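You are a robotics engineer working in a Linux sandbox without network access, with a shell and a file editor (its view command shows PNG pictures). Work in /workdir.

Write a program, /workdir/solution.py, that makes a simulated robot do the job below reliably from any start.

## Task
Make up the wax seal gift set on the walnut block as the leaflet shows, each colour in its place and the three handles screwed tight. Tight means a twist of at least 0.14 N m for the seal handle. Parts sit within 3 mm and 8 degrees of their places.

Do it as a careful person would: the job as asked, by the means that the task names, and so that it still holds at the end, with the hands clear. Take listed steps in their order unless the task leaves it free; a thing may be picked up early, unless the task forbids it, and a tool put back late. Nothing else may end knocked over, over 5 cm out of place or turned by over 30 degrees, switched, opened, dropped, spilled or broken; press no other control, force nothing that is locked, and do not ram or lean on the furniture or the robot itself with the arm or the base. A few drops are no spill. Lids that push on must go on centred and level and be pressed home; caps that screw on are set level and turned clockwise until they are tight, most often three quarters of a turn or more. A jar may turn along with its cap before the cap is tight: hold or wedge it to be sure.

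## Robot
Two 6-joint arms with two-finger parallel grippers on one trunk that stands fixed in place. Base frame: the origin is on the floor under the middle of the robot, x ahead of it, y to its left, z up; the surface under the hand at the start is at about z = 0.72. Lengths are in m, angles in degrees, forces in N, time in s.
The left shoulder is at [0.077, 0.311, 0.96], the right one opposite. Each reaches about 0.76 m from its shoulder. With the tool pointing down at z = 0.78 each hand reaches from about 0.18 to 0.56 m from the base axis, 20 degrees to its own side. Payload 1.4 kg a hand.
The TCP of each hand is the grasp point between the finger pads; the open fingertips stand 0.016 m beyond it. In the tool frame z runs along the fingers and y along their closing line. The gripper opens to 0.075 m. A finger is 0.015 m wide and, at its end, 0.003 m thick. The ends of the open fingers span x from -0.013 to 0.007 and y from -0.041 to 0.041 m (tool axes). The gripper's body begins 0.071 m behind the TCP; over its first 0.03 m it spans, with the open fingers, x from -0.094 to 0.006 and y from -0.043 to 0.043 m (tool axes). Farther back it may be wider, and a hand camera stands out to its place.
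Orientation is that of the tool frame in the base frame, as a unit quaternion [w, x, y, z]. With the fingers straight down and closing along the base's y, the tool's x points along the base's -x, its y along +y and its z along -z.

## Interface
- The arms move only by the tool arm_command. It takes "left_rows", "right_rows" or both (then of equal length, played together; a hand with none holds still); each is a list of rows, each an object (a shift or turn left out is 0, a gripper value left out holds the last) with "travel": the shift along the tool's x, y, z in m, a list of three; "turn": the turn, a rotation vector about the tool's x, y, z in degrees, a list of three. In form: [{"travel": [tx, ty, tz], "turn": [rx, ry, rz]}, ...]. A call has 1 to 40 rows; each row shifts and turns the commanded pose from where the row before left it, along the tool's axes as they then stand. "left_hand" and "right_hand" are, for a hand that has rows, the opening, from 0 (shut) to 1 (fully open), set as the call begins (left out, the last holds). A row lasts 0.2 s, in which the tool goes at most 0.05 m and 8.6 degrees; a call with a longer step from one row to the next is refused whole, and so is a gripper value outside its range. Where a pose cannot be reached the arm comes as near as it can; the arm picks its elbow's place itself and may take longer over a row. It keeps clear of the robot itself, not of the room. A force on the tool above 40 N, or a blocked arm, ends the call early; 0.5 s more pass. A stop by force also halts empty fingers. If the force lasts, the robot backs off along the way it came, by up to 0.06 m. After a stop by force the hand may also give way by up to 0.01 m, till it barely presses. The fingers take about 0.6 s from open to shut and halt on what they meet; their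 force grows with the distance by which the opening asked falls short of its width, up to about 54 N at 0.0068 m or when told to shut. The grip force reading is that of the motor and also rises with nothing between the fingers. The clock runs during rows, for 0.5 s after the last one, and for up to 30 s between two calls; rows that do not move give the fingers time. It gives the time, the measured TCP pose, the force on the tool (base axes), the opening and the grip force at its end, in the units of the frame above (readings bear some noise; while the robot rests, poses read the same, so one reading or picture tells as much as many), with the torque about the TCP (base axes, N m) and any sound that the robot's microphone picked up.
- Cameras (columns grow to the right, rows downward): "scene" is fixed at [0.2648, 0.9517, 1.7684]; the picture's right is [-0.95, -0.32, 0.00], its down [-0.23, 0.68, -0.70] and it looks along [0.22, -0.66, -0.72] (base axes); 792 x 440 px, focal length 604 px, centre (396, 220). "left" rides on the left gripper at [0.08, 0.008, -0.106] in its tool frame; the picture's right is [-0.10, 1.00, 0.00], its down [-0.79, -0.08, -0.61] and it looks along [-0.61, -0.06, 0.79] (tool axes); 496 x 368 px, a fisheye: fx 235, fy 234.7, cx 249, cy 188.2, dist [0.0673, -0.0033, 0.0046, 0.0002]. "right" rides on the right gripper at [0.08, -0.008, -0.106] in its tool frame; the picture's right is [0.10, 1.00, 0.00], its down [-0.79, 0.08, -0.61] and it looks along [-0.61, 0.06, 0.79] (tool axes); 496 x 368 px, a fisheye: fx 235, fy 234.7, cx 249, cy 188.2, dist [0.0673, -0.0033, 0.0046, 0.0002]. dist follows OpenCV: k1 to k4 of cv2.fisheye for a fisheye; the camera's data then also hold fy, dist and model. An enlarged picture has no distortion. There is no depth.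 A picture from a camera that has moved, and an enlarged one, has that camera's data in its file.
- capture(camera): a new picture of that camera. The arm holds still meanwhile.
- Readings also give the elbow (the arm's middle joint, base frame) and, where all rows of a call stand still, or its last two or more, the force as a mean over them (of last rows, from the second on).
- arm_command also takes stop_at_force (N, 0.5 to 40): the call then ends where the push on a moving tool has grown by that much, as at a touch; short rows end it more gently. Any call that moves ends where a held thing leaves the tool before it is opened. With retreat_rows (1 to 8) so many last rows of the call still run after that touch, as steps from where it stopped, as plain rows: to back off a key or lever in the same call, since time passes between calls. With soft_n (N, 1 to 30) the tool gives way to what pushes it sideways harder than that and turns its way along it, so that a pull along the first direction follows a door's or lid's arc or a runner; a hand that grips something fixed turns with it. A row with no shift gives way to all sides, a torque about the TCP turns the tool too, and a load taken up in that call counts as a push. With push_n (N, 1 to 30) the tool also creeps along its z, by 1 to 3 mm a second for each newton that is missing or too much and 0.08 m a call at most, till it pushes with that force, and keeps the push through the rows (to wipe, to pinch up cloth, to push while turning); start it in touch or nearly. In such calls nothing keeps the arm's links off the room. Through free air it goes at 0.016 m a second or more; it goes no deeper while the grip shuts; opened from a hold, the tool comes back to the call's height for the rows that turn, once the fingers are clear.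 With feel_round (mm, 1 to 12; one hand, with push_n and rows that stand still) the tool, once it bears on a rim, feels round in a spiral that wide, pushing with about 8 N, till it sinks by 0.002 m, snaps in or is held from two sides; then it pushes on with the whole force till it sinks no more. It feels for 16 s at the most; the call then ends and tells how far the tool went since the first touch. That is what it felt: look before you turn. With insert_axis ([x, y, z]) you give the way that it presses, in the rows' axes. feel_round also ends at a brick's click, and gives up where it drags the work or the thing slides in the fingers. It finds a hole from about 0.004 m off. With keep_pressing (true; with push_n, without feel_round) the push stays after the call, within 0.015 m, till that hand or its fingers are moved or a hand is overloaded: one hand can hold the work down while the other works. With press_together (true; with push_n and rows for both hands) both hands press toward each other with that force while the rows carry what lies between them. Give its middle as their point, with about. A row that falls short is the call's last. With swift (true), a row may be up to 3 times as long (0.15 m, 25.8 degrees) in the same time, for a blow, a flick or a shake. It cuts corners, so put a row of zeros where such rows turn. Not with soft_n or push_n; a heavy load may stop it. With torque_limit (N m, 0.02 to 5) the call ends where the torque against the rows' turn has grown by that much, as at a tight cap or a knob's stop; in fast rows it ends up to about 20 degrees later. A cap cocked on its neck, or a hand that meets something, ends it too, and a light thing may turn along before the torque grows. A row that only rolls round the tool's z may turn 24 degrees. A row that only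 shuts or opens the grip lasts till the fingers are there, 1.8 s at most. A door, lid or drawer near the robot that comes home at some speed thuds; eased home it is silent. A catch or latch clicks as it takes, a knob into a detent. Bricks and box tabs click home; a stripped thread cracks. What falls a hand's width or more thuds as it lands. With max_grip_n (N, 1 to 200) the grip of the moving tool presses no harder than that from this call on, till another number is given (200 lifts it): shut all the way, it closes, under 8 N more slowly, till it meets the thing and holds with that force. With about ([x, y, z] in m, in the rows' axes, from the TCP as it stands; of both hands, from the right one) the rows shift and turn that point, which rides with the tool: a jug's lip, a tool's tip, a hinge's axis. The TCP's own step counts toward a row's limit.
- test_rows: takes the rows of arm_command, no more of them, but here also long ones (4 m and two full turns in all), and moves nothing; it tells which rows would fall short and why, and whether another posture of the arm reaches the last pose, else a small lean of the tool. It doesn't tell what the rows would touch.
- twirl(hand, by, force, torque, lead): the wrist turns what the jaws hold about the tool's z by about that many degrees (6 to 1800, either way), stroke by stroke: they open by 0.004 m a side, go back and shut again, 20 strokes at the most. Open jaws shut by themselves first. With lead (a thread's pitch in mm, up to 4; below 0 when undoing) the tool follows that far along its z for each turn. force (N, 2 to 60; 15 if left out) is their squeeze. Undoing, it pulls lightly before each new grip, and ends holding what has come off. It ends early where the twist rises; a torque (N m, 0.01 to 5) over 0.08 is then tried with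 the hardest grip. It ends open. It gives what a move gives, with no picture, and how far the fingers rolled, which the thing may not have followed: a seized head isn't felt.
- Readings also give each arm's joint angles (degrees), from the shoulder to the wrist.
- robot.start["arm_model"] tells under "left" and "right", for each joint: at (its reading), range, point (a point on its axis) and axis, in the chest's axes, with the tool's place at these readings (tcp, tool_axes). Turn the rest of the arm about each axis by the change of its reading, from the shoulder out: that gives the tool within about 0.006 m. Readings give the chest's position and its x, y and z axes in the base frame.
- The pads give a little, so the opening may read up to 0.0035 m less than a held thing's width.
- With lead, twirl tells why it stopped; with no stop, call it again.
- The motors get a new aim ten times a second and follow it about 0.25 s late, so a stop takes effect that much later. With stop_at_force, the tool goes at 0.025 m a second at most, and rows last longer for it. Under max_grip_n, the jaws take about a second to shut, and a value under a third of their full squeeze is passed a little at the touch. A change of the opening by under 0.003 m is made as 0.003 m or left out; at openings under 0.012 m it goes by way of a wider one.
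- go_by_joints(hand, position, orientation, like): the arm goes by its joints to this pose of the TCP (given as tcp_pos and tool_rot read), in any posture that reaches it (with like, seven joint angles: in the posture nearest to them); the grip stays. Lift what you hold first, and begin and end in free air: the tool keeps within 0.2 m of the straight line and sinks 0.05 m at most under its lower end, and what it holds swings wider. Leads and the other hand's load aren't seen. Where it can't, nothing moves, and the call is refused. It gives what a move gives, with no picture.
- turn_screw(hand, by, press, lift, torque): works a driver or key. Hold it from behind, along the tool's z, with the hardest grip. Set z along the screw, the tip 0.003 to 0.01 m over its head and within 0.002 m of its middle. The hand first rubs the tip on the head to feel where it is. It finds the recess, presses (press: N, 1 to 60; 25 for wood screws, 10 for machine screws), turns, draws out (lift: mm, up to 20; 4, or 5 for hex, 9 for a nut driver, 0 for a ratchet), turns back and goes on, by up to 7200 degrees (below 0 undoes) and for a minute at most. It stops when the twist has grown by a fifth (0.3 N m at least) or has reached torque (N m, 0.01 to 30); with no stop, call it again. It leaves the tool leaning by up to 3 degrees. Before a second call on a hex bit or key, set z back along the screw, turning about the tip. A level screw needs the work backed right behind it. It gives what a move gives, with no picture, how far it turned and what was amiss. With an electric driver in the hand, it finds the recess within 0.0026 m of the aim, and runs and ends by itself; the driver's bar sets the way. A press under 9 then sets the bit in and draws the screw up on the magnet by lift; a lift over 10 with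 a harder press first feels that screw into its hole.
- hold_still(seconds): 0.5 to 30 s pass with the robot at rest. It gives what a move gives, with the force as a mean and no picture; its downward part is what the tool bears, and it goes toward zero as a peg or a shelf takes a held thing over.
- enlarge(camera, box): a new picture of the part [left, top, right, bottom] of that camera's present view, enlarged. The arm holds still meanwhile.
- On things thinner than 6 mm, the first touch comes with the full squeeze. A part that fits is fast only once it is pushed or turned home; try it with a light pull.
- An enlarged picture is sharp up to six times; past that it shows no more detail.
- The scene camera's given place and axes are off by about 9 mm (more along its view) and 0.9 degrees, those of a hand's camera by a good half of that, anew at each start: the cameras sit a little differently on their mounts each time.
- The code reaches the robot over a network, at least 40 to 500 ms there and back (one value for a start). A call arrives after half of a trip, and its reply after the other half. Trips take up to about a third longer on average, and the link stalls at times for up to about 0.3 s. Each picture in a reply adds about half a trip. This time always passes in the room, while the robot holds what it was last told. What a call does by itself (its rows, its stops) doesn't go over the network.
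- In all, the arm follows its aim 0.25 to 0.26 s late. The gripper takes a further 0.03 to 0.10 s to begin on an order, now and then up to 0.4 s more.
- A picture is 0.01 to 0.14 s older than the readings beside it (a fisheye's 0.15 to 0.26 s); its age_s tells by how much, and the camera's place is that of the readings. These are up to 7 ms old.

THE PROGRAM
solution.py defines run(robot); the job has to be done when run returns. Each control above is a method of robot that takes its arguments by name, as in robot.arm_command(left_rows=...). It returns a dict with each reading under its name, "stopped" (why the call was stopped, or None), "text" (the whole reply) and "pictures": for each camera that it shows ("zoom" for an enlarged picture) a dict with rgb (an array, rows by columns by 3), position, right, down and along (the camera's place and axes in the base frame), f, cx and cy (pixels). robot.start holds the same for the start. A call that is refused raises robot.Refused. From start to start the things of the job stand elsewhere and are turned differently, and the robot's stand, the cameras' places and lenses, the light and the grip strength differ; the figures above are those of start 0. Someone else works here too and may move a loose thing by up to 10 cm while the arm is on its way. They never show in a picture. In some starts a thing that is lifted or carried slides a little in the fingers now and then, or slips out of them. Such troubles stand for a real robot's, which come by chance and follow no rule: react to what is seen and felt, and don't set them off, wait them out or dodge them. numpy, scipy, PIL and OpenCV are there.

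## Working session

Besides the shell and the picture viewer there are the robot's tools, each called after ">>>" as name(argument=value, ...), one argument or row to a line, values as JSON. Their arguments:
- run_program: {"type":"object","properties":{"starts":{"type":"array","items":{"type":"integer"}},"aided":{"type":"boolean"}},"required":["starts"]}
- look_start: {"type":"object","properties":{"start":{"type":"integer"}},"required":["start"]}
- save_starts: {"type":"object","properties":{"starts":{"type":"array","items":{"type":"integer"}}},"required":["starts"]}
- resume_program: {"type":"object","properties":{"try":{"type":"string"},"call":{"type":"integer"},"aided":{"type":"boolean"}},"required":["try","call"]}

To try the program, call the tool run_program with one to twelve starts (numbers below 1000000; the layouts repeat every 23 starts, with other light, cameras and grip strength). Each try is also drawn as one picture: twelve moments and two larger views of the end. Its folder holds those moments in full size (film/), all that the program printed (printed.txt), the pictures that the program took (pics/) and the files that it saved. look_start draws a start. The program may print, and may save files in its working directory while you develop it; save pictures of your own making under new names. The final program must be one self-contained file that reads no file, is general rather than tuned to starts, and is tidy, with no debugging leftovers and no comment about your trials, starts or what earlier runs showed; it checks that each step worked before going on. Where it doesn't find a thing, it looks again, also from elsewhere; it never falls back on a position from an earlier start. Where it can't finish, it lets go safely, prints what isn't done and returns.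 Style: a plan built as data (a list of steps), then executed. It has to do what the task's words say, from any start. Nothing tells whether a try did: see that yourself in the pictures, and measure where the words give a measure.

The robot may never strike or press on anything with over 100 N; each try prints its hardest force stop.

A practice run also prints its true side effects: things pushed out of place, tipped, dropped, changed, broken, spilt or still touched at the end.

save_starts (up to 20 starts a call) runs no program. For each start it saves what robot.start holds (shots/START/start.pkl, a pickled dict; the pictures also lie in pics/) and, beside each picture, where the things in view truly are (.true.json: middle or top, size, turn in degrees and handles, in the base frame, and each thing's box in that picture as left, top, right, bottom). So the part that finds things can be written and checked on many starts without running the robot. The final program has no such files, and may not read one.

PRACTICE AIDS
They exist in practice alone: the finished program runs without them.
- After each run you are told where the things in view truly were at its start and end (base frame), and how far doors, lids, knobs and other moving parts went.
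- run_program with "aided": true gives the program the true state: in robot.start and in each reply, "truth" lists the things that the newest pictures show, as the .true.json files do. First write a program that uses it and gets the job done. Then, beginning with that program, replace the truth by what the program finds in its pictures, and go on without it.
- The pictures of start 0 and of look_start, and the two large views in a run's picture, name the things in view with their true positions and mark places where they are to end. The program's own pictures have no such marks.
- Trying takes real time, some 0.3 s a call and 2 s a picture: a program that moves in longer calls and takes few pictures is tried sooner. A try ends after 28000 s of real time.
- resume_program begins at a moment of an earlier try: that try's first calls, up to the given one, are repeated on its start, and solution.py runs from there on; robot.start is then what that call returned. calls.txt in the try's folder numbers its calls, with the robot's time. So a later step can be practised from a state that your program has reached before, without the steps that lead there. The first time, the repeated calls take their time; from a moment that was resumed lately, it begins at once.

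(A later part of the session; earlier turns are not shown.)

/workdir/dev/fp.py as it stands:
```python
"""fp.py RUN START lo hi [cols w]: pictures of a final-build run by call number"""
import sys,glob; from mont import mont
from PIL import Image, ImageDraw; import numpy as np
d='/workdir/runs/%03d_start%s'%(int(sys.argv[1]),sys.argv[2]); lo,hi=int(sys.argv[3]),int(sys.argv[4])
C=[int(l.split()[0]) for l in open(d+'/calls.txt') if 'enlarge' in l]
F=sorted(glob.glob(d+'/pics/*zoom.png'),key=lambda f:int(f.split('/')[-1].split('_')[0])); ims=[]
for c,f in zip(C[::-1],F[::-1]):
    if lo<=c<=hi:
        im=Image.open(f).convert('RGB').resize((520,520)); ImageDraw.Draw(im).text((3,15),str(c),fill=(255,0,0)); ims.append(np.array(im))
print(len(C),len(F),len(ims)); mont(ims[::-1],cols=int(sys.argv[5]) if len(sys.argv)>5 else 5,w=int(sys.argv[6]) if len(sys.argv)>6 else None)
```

>>> run_program(
  starts=[282,283,284,285,286,287,288,289,290,300,302,303],
)

```text
start 282: the program ran to its end; ended at 1728 s after 922 calls; force stops 0; side effects: none; picture: runs/054_start282/film.png
truly, at the start (base frame, m): square seal die middle [0.513, -0.353, 0.739], turned -141.0 degrees; hexagonal seal die middle [0.596, -0.356, 0.738], turned -116.0 degrees; triangular seal die middle [0.656, -0.207, 0.727], turned -77.0 degrees; sealing wax stick middle [0.625, 0.2, 0.736], turned 172.0 degrees; sealing wax stick middle [0.506, 0.247, 0.736], turned 10.0 degrees; sealing wax stick middle [0.379, 0.382, 0.727], turned 161.0 degrees; sealing wax stick middle [0.563, 0.359, 0.736], turned -124.0 degrees; tea light middle [0.58, 0.215, 0.737], turned 88.0 degrees; seal handle middle [0.394, -0.238, 0.739], turned -115.0 degrees; seal handle middle [0.507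, -0.274, 0.741], turned 15.0 degrees; seal handle middle [0.537, -0.174, 0.745], turned -159.0 degrees; folded blue t-shirt middle [0.29, -0.747, 0.751], turned -89.0 degrees; round stamp middle [0.46, -0.67, 0.736], turned -90.0 degrees; folded blue t-shirt middle [0.294, -0.754, 0.73], turned -91.0 degrees; embossing roller carrier plate middle [0.66, 0.815, 0.865], slid to 0.0 (shut 0.0, open 0.25)
truly, at the end (base frame, m): square seal die middle [0.552, -0.014, 0.753], turned -3.0 degrees; hexagonal seal die middle [0.552, -0.074, 0.753], turned 25.0 degrees; triangular seal die middle [0.489, -0.014, 0.753], turned -92.0 degrees; sealing wax stick middle [0.516, 0.131, 0.748], turned -90.0 degrees; sealing wax stick middle [0.515, 0.101, 0.748], turned 90.0 degrees; sealing wax stick middle [0.517, 0.072, 0.748], turned 90.0 degrees; sealing wax stick middle [0.516, 0.041, 0.748], turned -90.0 degrees; tea light middle [0.481, -0.072, 0.749], turned 2.0 degrees; seal handle middle [0.552, -0.014, 0.795], turned -146.0 degrees; seal handle middle [0.552, -0.074, 0.795], turned -174.0 degrees; seal handle middle [0.484, -0.014, 0.795], turned -111.0 degrees; round stamp middle [0.46, -0.67, 0.736], turned -90.0 degrees; folded blue t-shirt middle [0.29, -0.747, 0.751], turned -89.0 degrees; folded blue t-shirt middle [0.294, -0.754, 0.73], turned -91.0 degrees
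truly, parts that move: embossing roller carrier plate slides from 0 (shut) to 250 (open) mm: 0 at the start, 0 to 0 on the way, 0 at the end

start 283: the program ran to its end; ended at 1708 s after 898 calls; force stops 0; side effects: none; picture: runs/054_start283/film.png
truly, at the start (base frame, m): square seal die middle [0.388, -0.412, 0.732], turned 141.0 degrees; hexagonal seal die middle [0.514, -0.41, 0.737], turned -96.0 degrees; triangular seal die middle [0.442, -0.383, 0.741], turned 69.0 degrees; sealing wax stick middle [0.436, 0.245, 0.736], turned 50.0 degrees; sealing wax stick middle [0.378, 0.114, 0.726], turned 1.0 degrees; sealing wax stick middle [0.447, 0.354, 0.735], turned 36.0 degrees; sealing wax stick middle [0.396, -0.032, 0.736], turned 150.0 degrees; tea light middle [0.603, 0.331, 0.737], turned 147.0 degrees; seal handle middle [0.638, -0.282, 0.738], turned 88.0 degrees; seal handle middle [0.645, -0.118, 0.736], turned 19.0 degrees; seal handle middle [0.561, -0.452, 0.732], turned -160.0 degrees; walnut gift block middle [0.515, -0.025, 0.738], turned -90.0 degrees; seal set kit board middle [0.515, -0.025, 0.732], turned -90.0 degrees
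truly, at the end (base frame, m): square seal die middle [0.552, -0.064, 0.753], turned -93.0 degrees; hexagonal seal die middle [0.552, -0.124, 0.753], turned -35.0 degrees; triangular seal die middle [0.482, -0.068, 0.753], turned 148.0 degrees; sealing wax stick middle [0.516, 0.081, 0.748], turned 90.0 degrees; sealing wax stick middle [0.517, 0.051, 0.748], turned 90.0 degrees; sealing wax stick middle [0.516, 0.021, 0.748], turned 90.0 degrees; sealing wax stick middle [0.517, -0.009, 0.748], turned 90.0 degrees; tea light middle [0.481, -0.123, 0.749], turned -179.0 degrees; seal handle middle [0.552, -0.064, 0.795], turned 112.0 degrees; seal handle middle [0.552, -0.124, 0.795], turned -156.0 degrees; seal handle middle [0.484, -0.064, 0.795], turned -37.0 degrees; round stamp middle [0.46, -0.72, 0.736], turned -90.0 degrees; folded blue t-shirt middle [0.29, -0.797, 0.751], turned -89.0 degrees; folded blue t-shirt middle [0.294, -0.804, 0.73], turned -91.0 degrees

start 284: the program ran to its end; ended at 1573 s after 901 calls; force stops 0; side effects: none; picture: runs/054_start284/film.png
truly, at the start (base frame, m): square seal die middle [0.423, -0.366, 0.732], turned 38.0 degrees; hexagonal seal die middle [0.648, -0.039, 0.737], turned 97.0 degrees; triangular seal die middle [0.628, 0.113, 0.741], turned -83.0 degrees; sealing wax stick middle [0.418, 0.303, 0.736], turned 85.0 degrees; sealing wax stick middle [0.513, 0.272, 0.736], turned -176.0 degrees; sealing wax stick middle [0.5, 0.367, 0.736], turned 134.0 degrees; sealing wax stick middle [0.375, 0.395, 0.727], turned 163.0 degrees; tea light middle [0.604, 0.264, 0.737], turned -147.0 degrees; seal handle middle [0.419, -0.274, 0.741], turned -138.0 degrees; seal handle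 middle [0.43, -0.22, 0.741], turned -111.0 degrees; seal handle middle [0.529, -0.27, 0.743], turned -154.0 degrees; walnut gift block middle [0.515, 0.025, 0.738], turned -90.0 degrees; seal set kit board middle [0.515, 0.025, 0.732], turned -90.0 degrees
truly, at the end (base frame, m): square seal die middle [0.552, -0.014, 0.753], turned 177.0 degrees; hexagonal seal die middle [0.552, -0.074, 0.753], turned 86.0 degrees; triangular seal die middle [0.489, -0.014, 0.753], turned -92.0 degrees; sealing wax stick middle [0.516, 0.13, 0.748], turned 90.0 degrees; sealing wax stick middle [0.516, 0.101, 0.748], turned -90.0 degrees; sealing wax stick middle [0.517, 0.071, 0.748], turned 90.0 degrees; sealing wax stick middle [0.517, 0.041, 0.748], turned 90.0 degrees; tea light middle [0.48, -0.073, 0.749], turned 157.0 degrees; seal handle middle [0.552, -0.014, 0.795], turned 113.0 degrees; seal handle middle [0.552, -0.074, 0.795], turned -86.0 degrees; seal handle middle [0.484, -0.014, 0.795], turned -88.0 degrees; round stamp middle [0.46, -0.67, 0.736], turned -90.0 degrees; folded blue t-shirt middle [0.29, -0.747, 0.751], turned -89.0 degrees; folded blue t-shirt middle [0.294, -0.754, 0.73], turned -91.0 degrees

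start 285: the program ran to its end; ended at 2211 s after 1037 calls; force stops 0; side effects: none; picture: runs/054_start285/film.png
truly, at the start (base frame, m): square seal die middle [0.613, -0.263, 0.741], turned 133.0 degrees; hexagonal seal die middle [0.428, -0.148, 0.741], turned -24.0 degrees; triangular seal die middle [0.371, 0.122, 0.732], turned 66.0 degrees; sealing wax stick middle [0.53, 0.33, 0.736], turned -92.0 degrees; sealing wax stick middle [0.382, 0.199, 0.734], turned 32.0 degrees; sealing wax stick middle [0.375, 0.401, 0.726], turned 40.0 degrees; sealing wax stick middle [0.467, 0.392, 0.736], turned 145.0 degrees; tea light middle [0.56, 0.375, 0.737], turned -84.0 degrees; seal handle middle [0.503, -0.245, 0.743], turned -175.0 degrees; seal handle middle [0.488, -0.156, 0.741], turned -23.0 degrees; seal handle middle [0.737, -0.053, 0.732], turned 7.0 degrees; round stamp middle [0.46, -0.67, 0.736], turned -90.0 degrees; folded blue t-shirt middle [0.29, -0.747, 0.751], turned -89.0 degrees; walnut gift block middle [0.515, 0.025, 0.738], turned -90.0 degrees; folded blue t-shirt middle [0.294, -0.754, 0.73], turned -91.0 degrees; seal set kit board middle [0.515, 0.025, 0.732], turned -90.0 degrees
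truly, at the end (base frame, m): square seal die middle [0.553, -0.016, 0.753], turned 87.0 degrees; hexagonal seal die middle [0.553, -0.076, 0.753], turned -95.0 degrees; triangular seal die middle [0.482, -0.02, 0.753], turned 148.0 degrees; sealing wax stick middle [0.516, 0.129, 0.748], turned -90.0 degrees; sealing wax stick middle [0.518, 0.099, 0.748], turned 90.0 degrees; sealing wax stick middle [0.518, 0.069, 0.748], turned -90.0 degrees; sealing wax stick middle [0.518, 0.04, 0.748], turned 90.0 degrees; tea light middle [0.481, -0.074, 0.749], turned -125.0 degrees; seal handle middle [0.553, -0.016, 0.795], turned -126.0 degrees; seal handle middle [0.553, -0.076, 0.795], turned -36.0 degrees; seal handle middle [0.485, -0.016, 0.795], turned 125.0 degrees; folded blue t-shirt middle [0.29, -0.747, 0.751], turned -89.0 degrees; round stamp middle [0.46, -0.67, 0.736], turned -90.0 degrees; folded blue t-shirt middle [0.294, -0.754, 0.73], turned -91.0 degrees

start 286: the program ran to its end; ended at 3189 s after 1803 calls; force stops 0; side effects: none; picture: runs/054_start286/film.png
truly, at the start (base frame, m): square seal die middle [0.397, -0.039, 0.741], turned 130.0 degrees; hexagonal seal die middle [0.378, -0.215, 0.732], turned 137.0 degrees; triangular seal die middle [0.447, -0.245, 0.741], turned -139.0 degrees; sealing wax stick middle [0.465, 0.415, 0.736], turned -85.0 degrees; sealing wax stick middle [0.494, 0.328, 0.736], turned -104.0 degrees; sealing wax stick middle [0.381, 0.345, 0.734], turned 67.0 degrees; sealing wax stick middle [0.375, 0.219, 0.734], turned -105.0 degrees; tea light middle [0.507, 0.493, 0.737], turned -117.0 degrees; seal handle middle [0.588, -0.309, 0.732], turned 123.0 degrees; seal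 handle middle [0.714, -0.033, 0.732], turned -99.0 degrees; seal handle middle [0.387, 0.081, 0.736], turned 143.0 degrees; walnut gift block middle [0.515, 0.125, 0.738], turned -90.0 degrees; seal set kit board middle [0.515, 0.125, 0.732], turned -90.0 degrees
truly, at the end (base frame, m): square seal die middle [0.552, 0.085, 0.753], turned 177.0 degrees; hexagonal seal die middle [0.329, -0.196, 0.731], turned -16.0 degrees; triangular seal die middle [0.489, 0.085, 0.753], turned -92.0 degrees; sealing wax stick middle [0.516, 0.23, 0.748], turned -90.0 degrees; sealing wax stick middle [0.516, 0.201, 0.748], turned -90.0 degrees; sealing wax stick middle [0.516, 0.17, 0.748], turned 90.0 degrees; sealing wax stick middle [0.517, 0.14, 0.748], turned -90.0 degrees; tea light middle [0.479, 0.027, 0.749], turned 172.0 degrees; seal handle middle [0.552, 0.085, 0.795], turned 115.0 degrees; seal handle middle [0.34, 0.277, 0.732], turned 165.0 degrees; seal handle middle [0.484, 0.085, 0.795], turned 102.0 degrees; folded blue t-shirt middle [0.29, -0.647, 0.751], turned -89.0 degrees; folded blue t-shirt middle [0.294, -0.654, 0.73], turned -91.0 degrees; round stamp middle [0.46, -0.57, 0.736], turned -90.0 degrees; walnut gift block middle [0.516, 0.125, 0.738], turned -90.0 degrees
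truly, parts that move: embossing roller carrier plate slides from 0 (shut) to 250 (open) mm: 0 at the start, 0 to 0 on the way, 0 at the end
 the hexagonal pocket: the fingers have missed the hexagonal die
Setback on the way to the hexagonal die in the hexagonal pocket: the fingers have missed the hexagonal die
Setback on the way to the hexagonal die in the hexagonal pocket: the fingers have missed the hexagonal die
Setback on the way to the hexagonal die in the hexagonal pocket: the fingers have missed the hexagonal die
Setback on the way to the hexagonal die in the hexagonal pocket: the fingers have missed the hexagonal die
Setback on the way to the hexagonal die in the hexagonal pocket: the fingers have missed the hexagonal die
Setback on the way to the hexagonal die in the hexagonal pocket: the fingers have missed the hexagonal die
Setback on the way to the pink handle tight on the hexagonal die: the hexagonal die is not in its pocket
Setback on the way to the pink handle tight on the hexagonal die: the hexagonal die is not in its pocket
Setback on the way to the pink handle tight on the hexagonal die: the hexagonal die is not in its pocket
Setback on the way to the pink handle tight on the hexagonal die: the hexagonal die is not in its pocket
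Setback on the way to the pink handle tight on the hexagonal die: the hexagonal die is not in its pocket
Setback on the way to the pink handle tight on the hexagonal die: the hexagonal die is not in its pocket
Setback on the way to the pink handle tight on the hexagonal die: the hexagonal die is not in its pocket
Setback on the way to the pink handle tight on the hexagonal die: the hexagonal die is not in its pocket
Setback on the way to the hexagonal die in the hexagonal pocket: the fingers have missed the hexagonal die
Setback on the way to the hexagonal die in the hexagonal pocket: the fingers have missed the hexagonal die
Setback on the way to the hexagonal die in the hexagonal pocket: the fingers have missed the hexagonal die
Setback on the way to the hexagonal die in the hexagonal pocket: the fingers have missed the hexagonal die
Setback on the way to the pink handle tight on the hexagonal die: the hexagonal die is not in its pocket
Setback on the way to the pink handle tight on the hexagonal die: the hexagonal die is not in its pocket
Setback on the way to the pink handle tight on the hexagonal die: the hexagonal die is not in its pocket
Setback on the way to the pink handle tight on the hexagonal die: the hexagonal die is not in its pocket
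Not done: the hexagonal die in the hexagonal pocket
Not done: the pink handle tight on the hexagonal die

start 287: the program ran to its end; ended at 2121 s after 1105 calls; force stops 0; side effects: none; picture: runs/054_start287/film.png
truly, at the start (base frame, m): square seal die middle [0.459, 0.029, 0.741], turned 2.0 degrees; hexagonal seal die middle [0.511, -0.04, 0.741], turned 149.0 degrees; triangular seal die middle [0.431, 0.129, 0.737], turned -119.0 degrees; sealing wax stick middle [0.426, 0.361, 0.726], turned 154.0 degrees; sealing wax stick middle [0.547, 0.32, 0.736], turned 79.0 degrees; sealing wax stick middle [0.559, 0.513, 0.734], turned -1.0 degrees; sealing wax stick middle [0.644, 0.502, 0.735], turned -139.0 degrees; tea light middle [0.504, 0.504, 0.734], turned 125.0 degrees; seal handle middle [0.562, -0.168, 0.741], turned 9.0 degrees; seal handle middle [0.427, -0.268, 0.732], turned -129.0 degrees; seal handle middle [0.73, -0.101, 0.732], turned 48.0 degrees; folded blue t-shirt middle [0.34, -0.647, 0.751], turned -89.0 degrees; round stamp middle [0.51, -0.57, 0.736], turned -90.0 degrees; folded blue t-shirt middle [0.344, -0.654, 0.73], turned -91.0 degrees
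truly, at the end (base frame, m): square seal die middle [0.603, 0.084, 0.753], turned 87.0 degrees; hexagonal seal die middle [0.603, 0.024, 0.753], turned 145.0 degrees; triangular seal die middle [0.54, 0.083, 0.753], turned -92.0 degrees; sealing wax stick middle [0.567, 0.228, 0.748], turned 90.0 degrees; sealing wax stick middle [0.567, 0.199, 0.748], turned 90.0 degrees; sealing wax stick middle [0.568, 0.169, 0.748], turned -90.0 degrees; sealing wax stick middle [0.567, 0.138, 0.748], turned -90.0 degrees; tea light middle [0.532, 0.025, 0.749], turned -5.0 degrees; seal handle middle [0.603, 0.084, 0.795], turned -175.0 degrees; seal handle middle [0.603, 0.024, 0.795], turned 82.0 degrees; seal handle middle [0.535, 0.084, 0.795], turned 3.0 degrees; folded blue t-shirt middle [0.34, -0.647, 0.751], turned -89.0 degrees; folded blue t-shirt middle [0.344, -0.654, 0.73], turned -91.0 degrees; round stamp middle [0.51, -0.57, 0.736], turned -90.0 degrees

start 288: the program ran to its end; ended at 1774 s after 939 calls; force stops 0; side effects: none; picture: runs/054_start288/film.png
truly, at the start (base frame, m): square seal die middle [0.368, -0.011, 0.732], turned 105.0 degrees; hexagonal seal die middle [0.48, -0.206, 0.741], turned 106.0 degrees; triangular seal die middle [0.39, -0.306, 0.732], turned -17.0 degrees; sealing wax stick middle [0.432, 0.284, 0.736], turned -173.0 degrees; sealing wax stick middle [0.555, 0.347, 0.736], turned 179.0 degrees; sealing wax stick middle [0.429, 0.438, 0.736], turned -149.0 degrees; sealing wax stick middle [0.587, 0.429, 0.736], turned 94.0 degrees; tea light middle [0.402, 0.169, 0.737], turned -120.0 degrees; seal handle middle [0.526, -0.257, 0.743], turned -150.0 degrees; seal handle middle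 [0.514, -0.394, 0.732], turned -64.0 degrees; seal handle middle [0.473, -0.094, 0.741], turned -114.0 degrees; walnut gift block middle [0.515, 0.075, 0.738], turned -90.0 degrees; seal set kit board middle [0.515, 0.075, 0.732], turned -90.0 degrees; folded blue t-shirt middle [0.29, -0.697, 0.751], turned -89.0 degrees; round stamp middle [0.46, -0.62, 0.736], turned -90.0 degrees; folded blue t-shirt middle [0.294, -0.704, 0.73], turned -91.0 degrees
truly, at the end (base frame, m): square seal die middle [0.553, 0.034, 0.753], turned 177.0 degrees; hexagonal seal die middle [0.553, -0.026, 0.753], turned 85.0 degrees; triangular seal die middle [0.482, 0.03, 0.753], turned 148.0 degrees; sealing wax stick middle [0.516, 0.179, 0.748], turned -90.0 degrees; sealing wax stick middle [0.517, 0.15, 0.748], turned 90.0 degrees; sealing wax stick middle [0.517, 0.12, 0.748], turned -90.0 degrees; sealing wax stick middle [0.518, 0.09, 0.748], turned 90.0 degrees; tea light middle [0.481, -0.024, 0.749], turned 162.0 degrees; seal handle middle [0.553, 0.034, 0.795], turned -125.0 degrees; seal handle middle [0.553, -0.026, 0.795], turned -142.0 degrees; seal handle middle [0.485, 0.034, 0.795], turned -65.0 degrees; round stamp middle [0.46, -0.62, 0.736], turned -90.0 degrees; folded blue t-shirt middle [0.29, -0.697, 0.751], turned -89.0 degrees; folded blue t-shirt middle [0.294, -0.704, 0.73], turned -91.0 degrees
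Setback on the way to the pink handle tight on the hexagonal die: the pink handle does not go in

start 289: the program ran to its end; ended at 1748 s after 975 calls; force stops 0; side effects: none; picture: runs/054_start289/film.png
truly, at the start (base frame, m): square seal die middle [0.396, -0.363, 0.737], turned -138.0 degrees; hexagonal seal die middle [0.501, -0.297, 0.741], turned -133.0 degrees; triangular seal die middle [0.499, -0.241, 0.741], turned -157.0 degrees; sealing wax stick middle [0.385, 0.301, 0.735], turned -77.0 degrees; sealing wax stick middle [0.398, 0.261, 0.736], turned -94.0 degrees; sealing wax stick middle [0.557, 0.219, 0.736], turned 28.0 degrees; sealing wax stick middle [0.449, 0.414, 0.726], turned -103.0 degrees; tea light middle [0.612, 0.336, 0.737], turned 18.0 degrees; seal handle middle [0.698, -0.218, 0.732], turned -68.0 degrees; seal handle middle [0.479, -0.367, 0.732], turned -104.0 degrees; seal handle middle [0.439, -0.139, 0.741], turned 137.0 degrees; folded blue t-shirt middle [0.29, -0.747, 0.751], turned -89.0 degrees; round stamp middle [0.46, -0.67, 0.736], turned -90.0 degrees; folded blue t-shirt middle [0.294, -0.754, 0.73], turned -91.0 degrees
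truly, at the end (base frame, m): square seal die middle [0.552, -0.014, 0.753], turned -3.0 degrees; hexagonal seal die middle [0.552, -0.074, 0.753], turned -154.0 degrees; triangular seal die middle [0.489, -0.014, 0.753], turned -92.0 degrees; sealing wax stick middle [0.516, 0.131, 0.748], turned -90.0 degrees; sealing wax stick middle [0.517, 0.101, 0.748], turned -90.0 degrees; sealing wax stick middle [0.517, 0.071, 0.748], turned 90.0 degrees; sealing wax stick middle [0.517, 0.04, 0.748], turned -90.0 degrees; tea light middle [0.481, -0.072, 0.749], turned -43.0 degrees; seal handle middle [0.552, -0.014, 0.795], turned -64.0 degrees; seal handle middle [0.552, -0.074, 0.795], turned -98.0 degrees; seal handle middle [0.484, -0.014, 0.795], turned -124.0 degrees; round stamp middle [0.46, -0.67, 0.736], turned -90.0 degrees; folded blue t-shirt middle [0.29, -0.747, 0.751], turned -89.0 degrees; folded blue t-shirt middle [0.294, -0.754, 0.73], turned -91.0 degrees

start 290: the program ran to its end; ended at 1960 s after 1052 calls; force stops 0; side effects: none; picture: runs/054_start290/film.png
truly, at the start (base frame, m): square seal die middle [0.437, -0.214, 0.739], turned 137.0 degrees; hexagonal seal die middle [0.665, -0.154, 0.741], turned 123.0 degrees; triangular seal die middle [0.561, -0.265, 0.732], turned -177.0 degrees; sealing wax stick middle [0.426, 0.439, 0.734], turned -84.0 degrees; sealing wax stick middle [0.629, 0.486, 0.736], turned -50.0 degrees; sealing wax stick middle [0.51, 0.509, 0.727], turned 93.0 degrees; sealing wax stick middle [0.459, 0.302, 0.736], turned -173.0 degrees; tea light middle [0.591, 0.29, 0.737], turned 105.0 degrees; seal handle middle [0.46, -0.043, 0.741], turned -87.0 degrees; seal handle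 middle [0.438, 0.033, 0.736], turned 113.0 degrees; seal handle middle [0.662, -0.08, 0.741], turned -36.0 degrees; walnut gift block middle [0.565, 0.125, 0.738], turned -90.0 degrees; seal set kit board middle [0.565, 0.125, 0.732], turned -90.0 degrees
truly, at the end (base frame, m): square seal die middle [0.603, 0.084, 0.753], turned 87.0 degrees; hexagonal seal die middle [0.603, 0.024, 0.753], turned 145.0 degrees; triangular seal die middle [0.54, 0.084, 0.753], turned -92.0 degrees; sealing wax stick middle [0.567, 0.228, 0.748], turned -90.0 degrees; sealing wax stick middle [0.566, 0.199, 0.748], turned -90.0 degrees; sealing wax stick middle [0.567, 0.169, 0.748], turned 90.0 degrees; sealing wax stick middle [0.567, 0.139, 0.748], turned -90.0 degrees; tea light middle [0.53, 0.025, 0.749], turned -33.0 degrees; seal handle middle [0.603, 0.084, 0.795], turned 103.0 degrees; seal handle middle [0.603, 0.024, 0.795], turned 140.0 degrees; seal handle middle [0.535, 0.084, 0.795], turned -63.0 degrees; folded blue t-shirt middle [0.34, -0.647, 0.751], turned -89.0 degrees; folded blue t-shirt middle [0.344, -0.654, 0.73], turned -91.0 degrees; round stamp middle [0.51, -0.57, 0.736], turned -90.0 degrees
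Setback on the way to the square die in the square pocket: the square die has slipped

start 300: the program ran to its end; ended at 1567 s after 847 calls; force stops 0; side effects: none; picture: runs/054_start300/film.png
truly, at the start (base frame, m): square seal die middle [0.631, -0.363, 0.732], turned 136.0 degrees; hexagonal seal die middle [0.61, -0.279, 0.741], turned 50.0 degrees; triangular seal die middle [0.489, -0.151, 0.741], turned 179.0 degrees; sealing wax stick middle [0.498, 0.31, 0.736], turned -87.0 degrees; sealing wax stick middle [0.562, 0.378, 0.736], turned -173.0 degrees; sealing wax stick middle [0.442, 0.223, 0.736], turned -170.0 degrees; sealing wax stick middle [0.378, 0.399, 0.727], turned -4.0 degrees; tea light middle [0.546, 0.237, 0.737], turned 45.0 degrees; seal handle middle [0.389, -0.137, 0.738], turned 148.0 degrees; seal handle middle [0.377, -0.281, 0.734], turned -155.0 degrees; seal handle middle [0.499, -0.348, 0.738], turned -130.0 degrees; walnut gift block middle [0.515, 0.025, 0.738], turned -90.0 degrees; seal set kit board middle [0.515, 0.025, 0.732], turned -90.0 degrees
truly, at the end (base frame, m): square seal die middle [0.552, -0.014, 0.753], turned 177.0 degrees; hexagonal seal die middle [0.552, -0.074, 0.753], turned 85.0 degrees; triangular seal die middle [0.489, -0.014, 0.753], turned -92.0 degrees; sealing wax stick middle [0.517, 0.132, 0.748], turned -90.0 degrees; sealing wax stick middle [0.517, 0.101, 0.748], turned -90.0 degrees; sealing wax stick middle [0.517, 0.071, 0.748], turned -90.0 degrees; sealing wax stick middle [0.517, 0.041, 0.748], turned -90.0 degrees; tea light middle [0.481, -0.071, 0.749], turned -5.0 degrees; seal handle middle [0.552, -0.014, 0.795], turned -125.0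 degrees; seal handle middle [0.552, -0.074, 0.795], turned -126.0 degrees; seal handle middle [0.484, -0.014, 0.795], turned -98.0 degrees; round stamp middle [0.46, -0.67, 0.736], turned -90.0 degrees; folded blue t-shirt middle [0.29, -0.747, 0.751], turned -89.0 degrees; folded blue t-shirt middle [0.294, -0.754, 0.73], turned -91.0 degrees

start 302: the program ran to its end; ended at 2004 s after 1034 calls; force stops 0; side effects: none; picture: runs/054_start302/film.png
truly, at the start (base frame, m): square seal die middle [0.618, -0.188, 0.741], turned -130.0 degrees; hexagonal seal die middle [0.601, -0.094, 0.741], turned 22.0 degrees; triangular seal die middle [0.368, -0.106, 0.727], turned 95.0 degrees; sealing wax stick middle [0.469, 0.367, 0.736], turned -108.0 degrees; sealing wax stick middle [0.43, 0.508, 0.734], turned -180.0 degrees; sealing wax stick middle [0.384, 0.171, 0.726], turned 4.0 degrees; sealing wax stick middle [0.583, 0.437, 0.736], turned -166.0 degrees; tea light middle [0.561, 0.337, 0.737], turned 34.0 degrees; seal handle middle [0.394, -0.239, 0.739], turned -143.0 degrees; seal handle middle [0.48, -0.11, 0.741], turned -91.0 degrees; seal handle middle [0.66, 0.041, 0.734], turned -43.0 degrees; walnut gift block middle [0.515, 0.125, 0.738], turned -90.0 degrees; seal set kit board middle [0.515, 0.125, 0.732], turned -90.0 degrees
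truly, at the end (base frame, m): square seal die middle [0.553, 0.086, 0.753], turned -93.0 degrees; hexagonal seal die middle [0.553, 0.026, 0.753], turned 25.0 degrees; triangular seal die middle [0.482, 0.082, 0.753], turned 148.0 degrees; sealing wax stick middle [0.518, 0.231, 0.748], turned -90.0 degrees; sealing wax stick middle [0.517, 0.201, 0.748], turned 90.0 degrees; sealing wax stick middle [0.518, 0.17, 0.748], turned 90.0 degrees; sealing wax stick middle [0.517, 0.141, 0.748], turned 90.0 degrees; tea light middle [0.481, 0.027, 0.749], turned -65.0 degrees; seal handle middle [0.553, 0.086, 0.795], turned -119.0 degrees; seal handle middle [0.553, 0.026, 0.795], turned -86.0 degrees; seal handle middle [0.485, 0.086, 0.795], turned -105.0 degrees; folded blue t-shirt middle [0.29, -0.647, 0.751], turned -89.0 degrees; round stamp middle [0.46, -0.57, 0.736], turned -90.0 degrees; folded blue t-shirt middle [0.294, -0.654, 0.73], turned -91.0 degrees

start 303: the program ran to its end; ended at 1619 s after 894 calls; force stops 0; side effects: none; picture: runs/054_start303/film.png
truly, at the start (base frame, m): square seal die middle [0.482, -0.426, 0.741], turned 67.0 degrees; hexagonal seal die middle [0.446, -0.282, 0.741], turned 125.0 degrees; triangular seal die middle [0.377, -0.157, 0.732], turned 87.0 degrees; sealing wax stick middle [0.371, 0.113, 0.726], turned -5.0 degrees; sealing wax stick middle [0.49, 0.132, 0.736], turned 83.0 degrees; sealing wax stick middle [0.627, 0.231, 0.736], turned -16.0 degrees; sealing wax stick middle [0.427, 0.31, 0.727], turned 95.0 degrees; tea light middle [0.531, 0.318, 0.728], turned -30.0 degrees; seal handle middle [0.663, -0.263, 0.732], turned 16.0 degrees; seal handle middle [0.289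, -0.133, 0.732], turned 43.0 degrees; seal handle middle [0.54, -0.317, 0.747], turned -76.0 degrees; embossing roller carrier plate middle [0.66, 0.715, 0.865], slid to 0.0 (shut 0.0, open 0.25); folded blue t-shirt middle [0.29, -0.847, 0.751], turned -89.0 degrees; round stamp middle [0.46, -0.77, 0.736], turned -90.0 degrees; folded blue t-shirt middle [0.294, -0.854, 0.73], turned -91.0 degrees
truly, at the end (base frame, m): square seal die middle [0.552, -0.114, 0.753], turned 87.0 degrees; hexagonal seal die middle [0.552, -0.174, 0.753], turned -155.0 degrees; triangular seal die middle [0.482, -0.11, 0.753], turned 28.0 degrees; sealing wax stick middle [0.516, 0.031, 0.748], turned -90.0 degrees; sealing wax stick middle [0.516, 0.001, 0.748], turned 90.0 degrees; sealing wax stick middle [0.517, -0.029, 0.748], turned -90.0 degrees; sealing wax stick middle [0.516, -0.059, 0.748], turned 90.0 degrees; tea light middle [0.481, -0.172, 0.749], turned 79.0 degrees; seal handle middle [0.552, -0.114, 0.795], turned 157.0 degrees; seal handle middle [0.552, -0.174, 0.795], turned -72.0 degrees; seal handle middle [0.484, -0.114, 0.795], turned 29.0 degrees; round stamp middle [0.46, -0.77, 0.736], turned -90.0 degrees; folded blue t-shirt middle [0.29, -0.847, 0.751], turned -89.0 degrees
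truly, parts that move: embossing roller carrier plate slides from 0 (shut) to 250 (open) mm: 0 at the start, 0 to 0 on the way, 0 at the end
```

```bash
cd /workdir/runs/054_start286; cat printed.txt | uniq -c; awk '$4=="enlarge"{printf "%s(%d) ",$1,$2}' calls.txt | cut -c1-2500; cd /workdir/dev; OMP_NUM_THREADS=1 python3 fp.py 54 286 270 480 8 220
```

```text
      1 Setback on the way to the hexagonal die in the hexagonal pocket: the hexagonal die has slipped
      7 Setback on the way to the hexagonal die in the hexagonal pocket: the fingers have missed the hexagonal die
      8 Setback on the way to the pink handle tight on the hexagonal die: the hexagonal die is not in its pocket
      4 Setback on the way to the hexagonal die in the hexagonal pocket: the fingers have missed the hexagonal die
      4 Setback on the way to the pink handle tight on the hexagonal die: the hexagonal die is not in its pocket
      1 Not done: the hexagonal die in the hexagonal pocket
      1 Not done: the pink handle tight on the hexagonal die
5(9) 9(16) 13(24) 16(32) 19(39) 22(47) 26(54) 29(61) 32(67) 37(82) 40(87) 43(93) 46(98) 49(105) 54(125) 57(134) 61(140) 66(151) 69(156) 77(166) 80(171) 83(173) 86(176) 90(181) 94(186) 97(191) 105(201) 108(205) 112(209) 115(212) 119(216) 122(221) 125(225) 135(238) 138(244) 141(248) 144(251) 148(255) 151(259) 154(264) 162(276) 165(282) 168(285) 171(288) 175(293) 179(297) 182(302) 185(307) 193(318) 197(326) 200(328) 203(331) 207(335) 210(341) 213(348) 222(363) 225(368) 228(371) 231(374) 235(379) 241(391) 244(401) 253(416) 260(428) 263(434) 266(441) 269(447) 272(452) 275(458) 281(471) 284(477) 287(481) 290(486) 294(492) 297(497) 303(510) 306(517) 309(522) 312(527) 315(533) 320(545) 323(551) 326(555) 329(560) 332(564) 336(570) 341(582) 344(589) 347(594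) 350(599) 353(606) 365(627) 368(632) 375(646) 378(652) 382(657) 385(662) 388(667) 392(673) 398(686) 401(693) 404(699) 407(704) 410(709) 415(721) 418(727) 422(732) 425(737) 428(741) 431(746) 436(759) 439(766) 442(771) 445(776) 448(786) 459(802) 463(809) 466(812) 471(818) 477(831) 481(838) 484(842) 487(847) 490(852) 494(858) 500(871) 504(879) 508(885) 511(890) 514(894) 519(905) 522(911) 525(915) 528(919) 531(924) 534(929) 540(942) 543(948) 546(952) 549(957) 552(966) 564(983) 568(990) 571(994) 574(998) 579(1009) 583(1016) 586(1020) 589(1025) 592(1030) 595(1034) 601(1046) 604(1052) 607(1056) 610(1061) 613(1065) 618(1077) 621(1082) 624(1086) 627(1090) 630(1095) 634(1101) 640(1116) 644(1124) 647(1129) 650(1133) 653(1141) 666(1162) 670(1168) 673(1172) 676(1177) 681(1189) 684(1194) 687(1198) 690(1203) 693(1208) 696(1213) 701(1224) 704(1230) 707(1236) 710(1240) 713(1245) 718(1257) 721(1262) 724(1267) 727(1271) 730(1275) 733(1280) 739(1294) 742(1300) 746(1306) 749(1311) 752(1321) 763(1338) 767(1343) 773(1356) 776(1361) 779(1366) 782(1371) 785(1375) 788(1380) 793(1392) 796(1398) 800(1405) 803(1409) 807(1416) 810(1420) 813(1426) 819(1438) 823(1445) 826(1449) 830(1454) 833(1459) 837(1464) 843(1476) 846(1483) 849(1488) 852(1492) 855(1502) 867(1523) 871(1531) 874(1535) 877(1539) 882(1551) 885(1556) 888(1561) 891(1566) 894(1570) 897(1575) 902(1587) 905(1593) 909(1599) 912(1604) 916(1609) 921(1621) 924(1627) 927(1631) 930(1635) 933(1640) 936(1645) 942(1657) 945(1663) 948(1668) 951(1672) 954(1681) 957(1686) 968(1704) 971(1710) 980(1722) 983(1728) 986(1731) 989(1734) 993(1739) 999(1754) 1002(1758) 1005(1771) 1014(1794) 1017(1807) 1025(1826) 1028(1839) 1043(1857) 1046(1865) 1056(1882) 1059(1885) 1062(1890) 1069(1901) 1072(1909) 1080
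394 394 53
```

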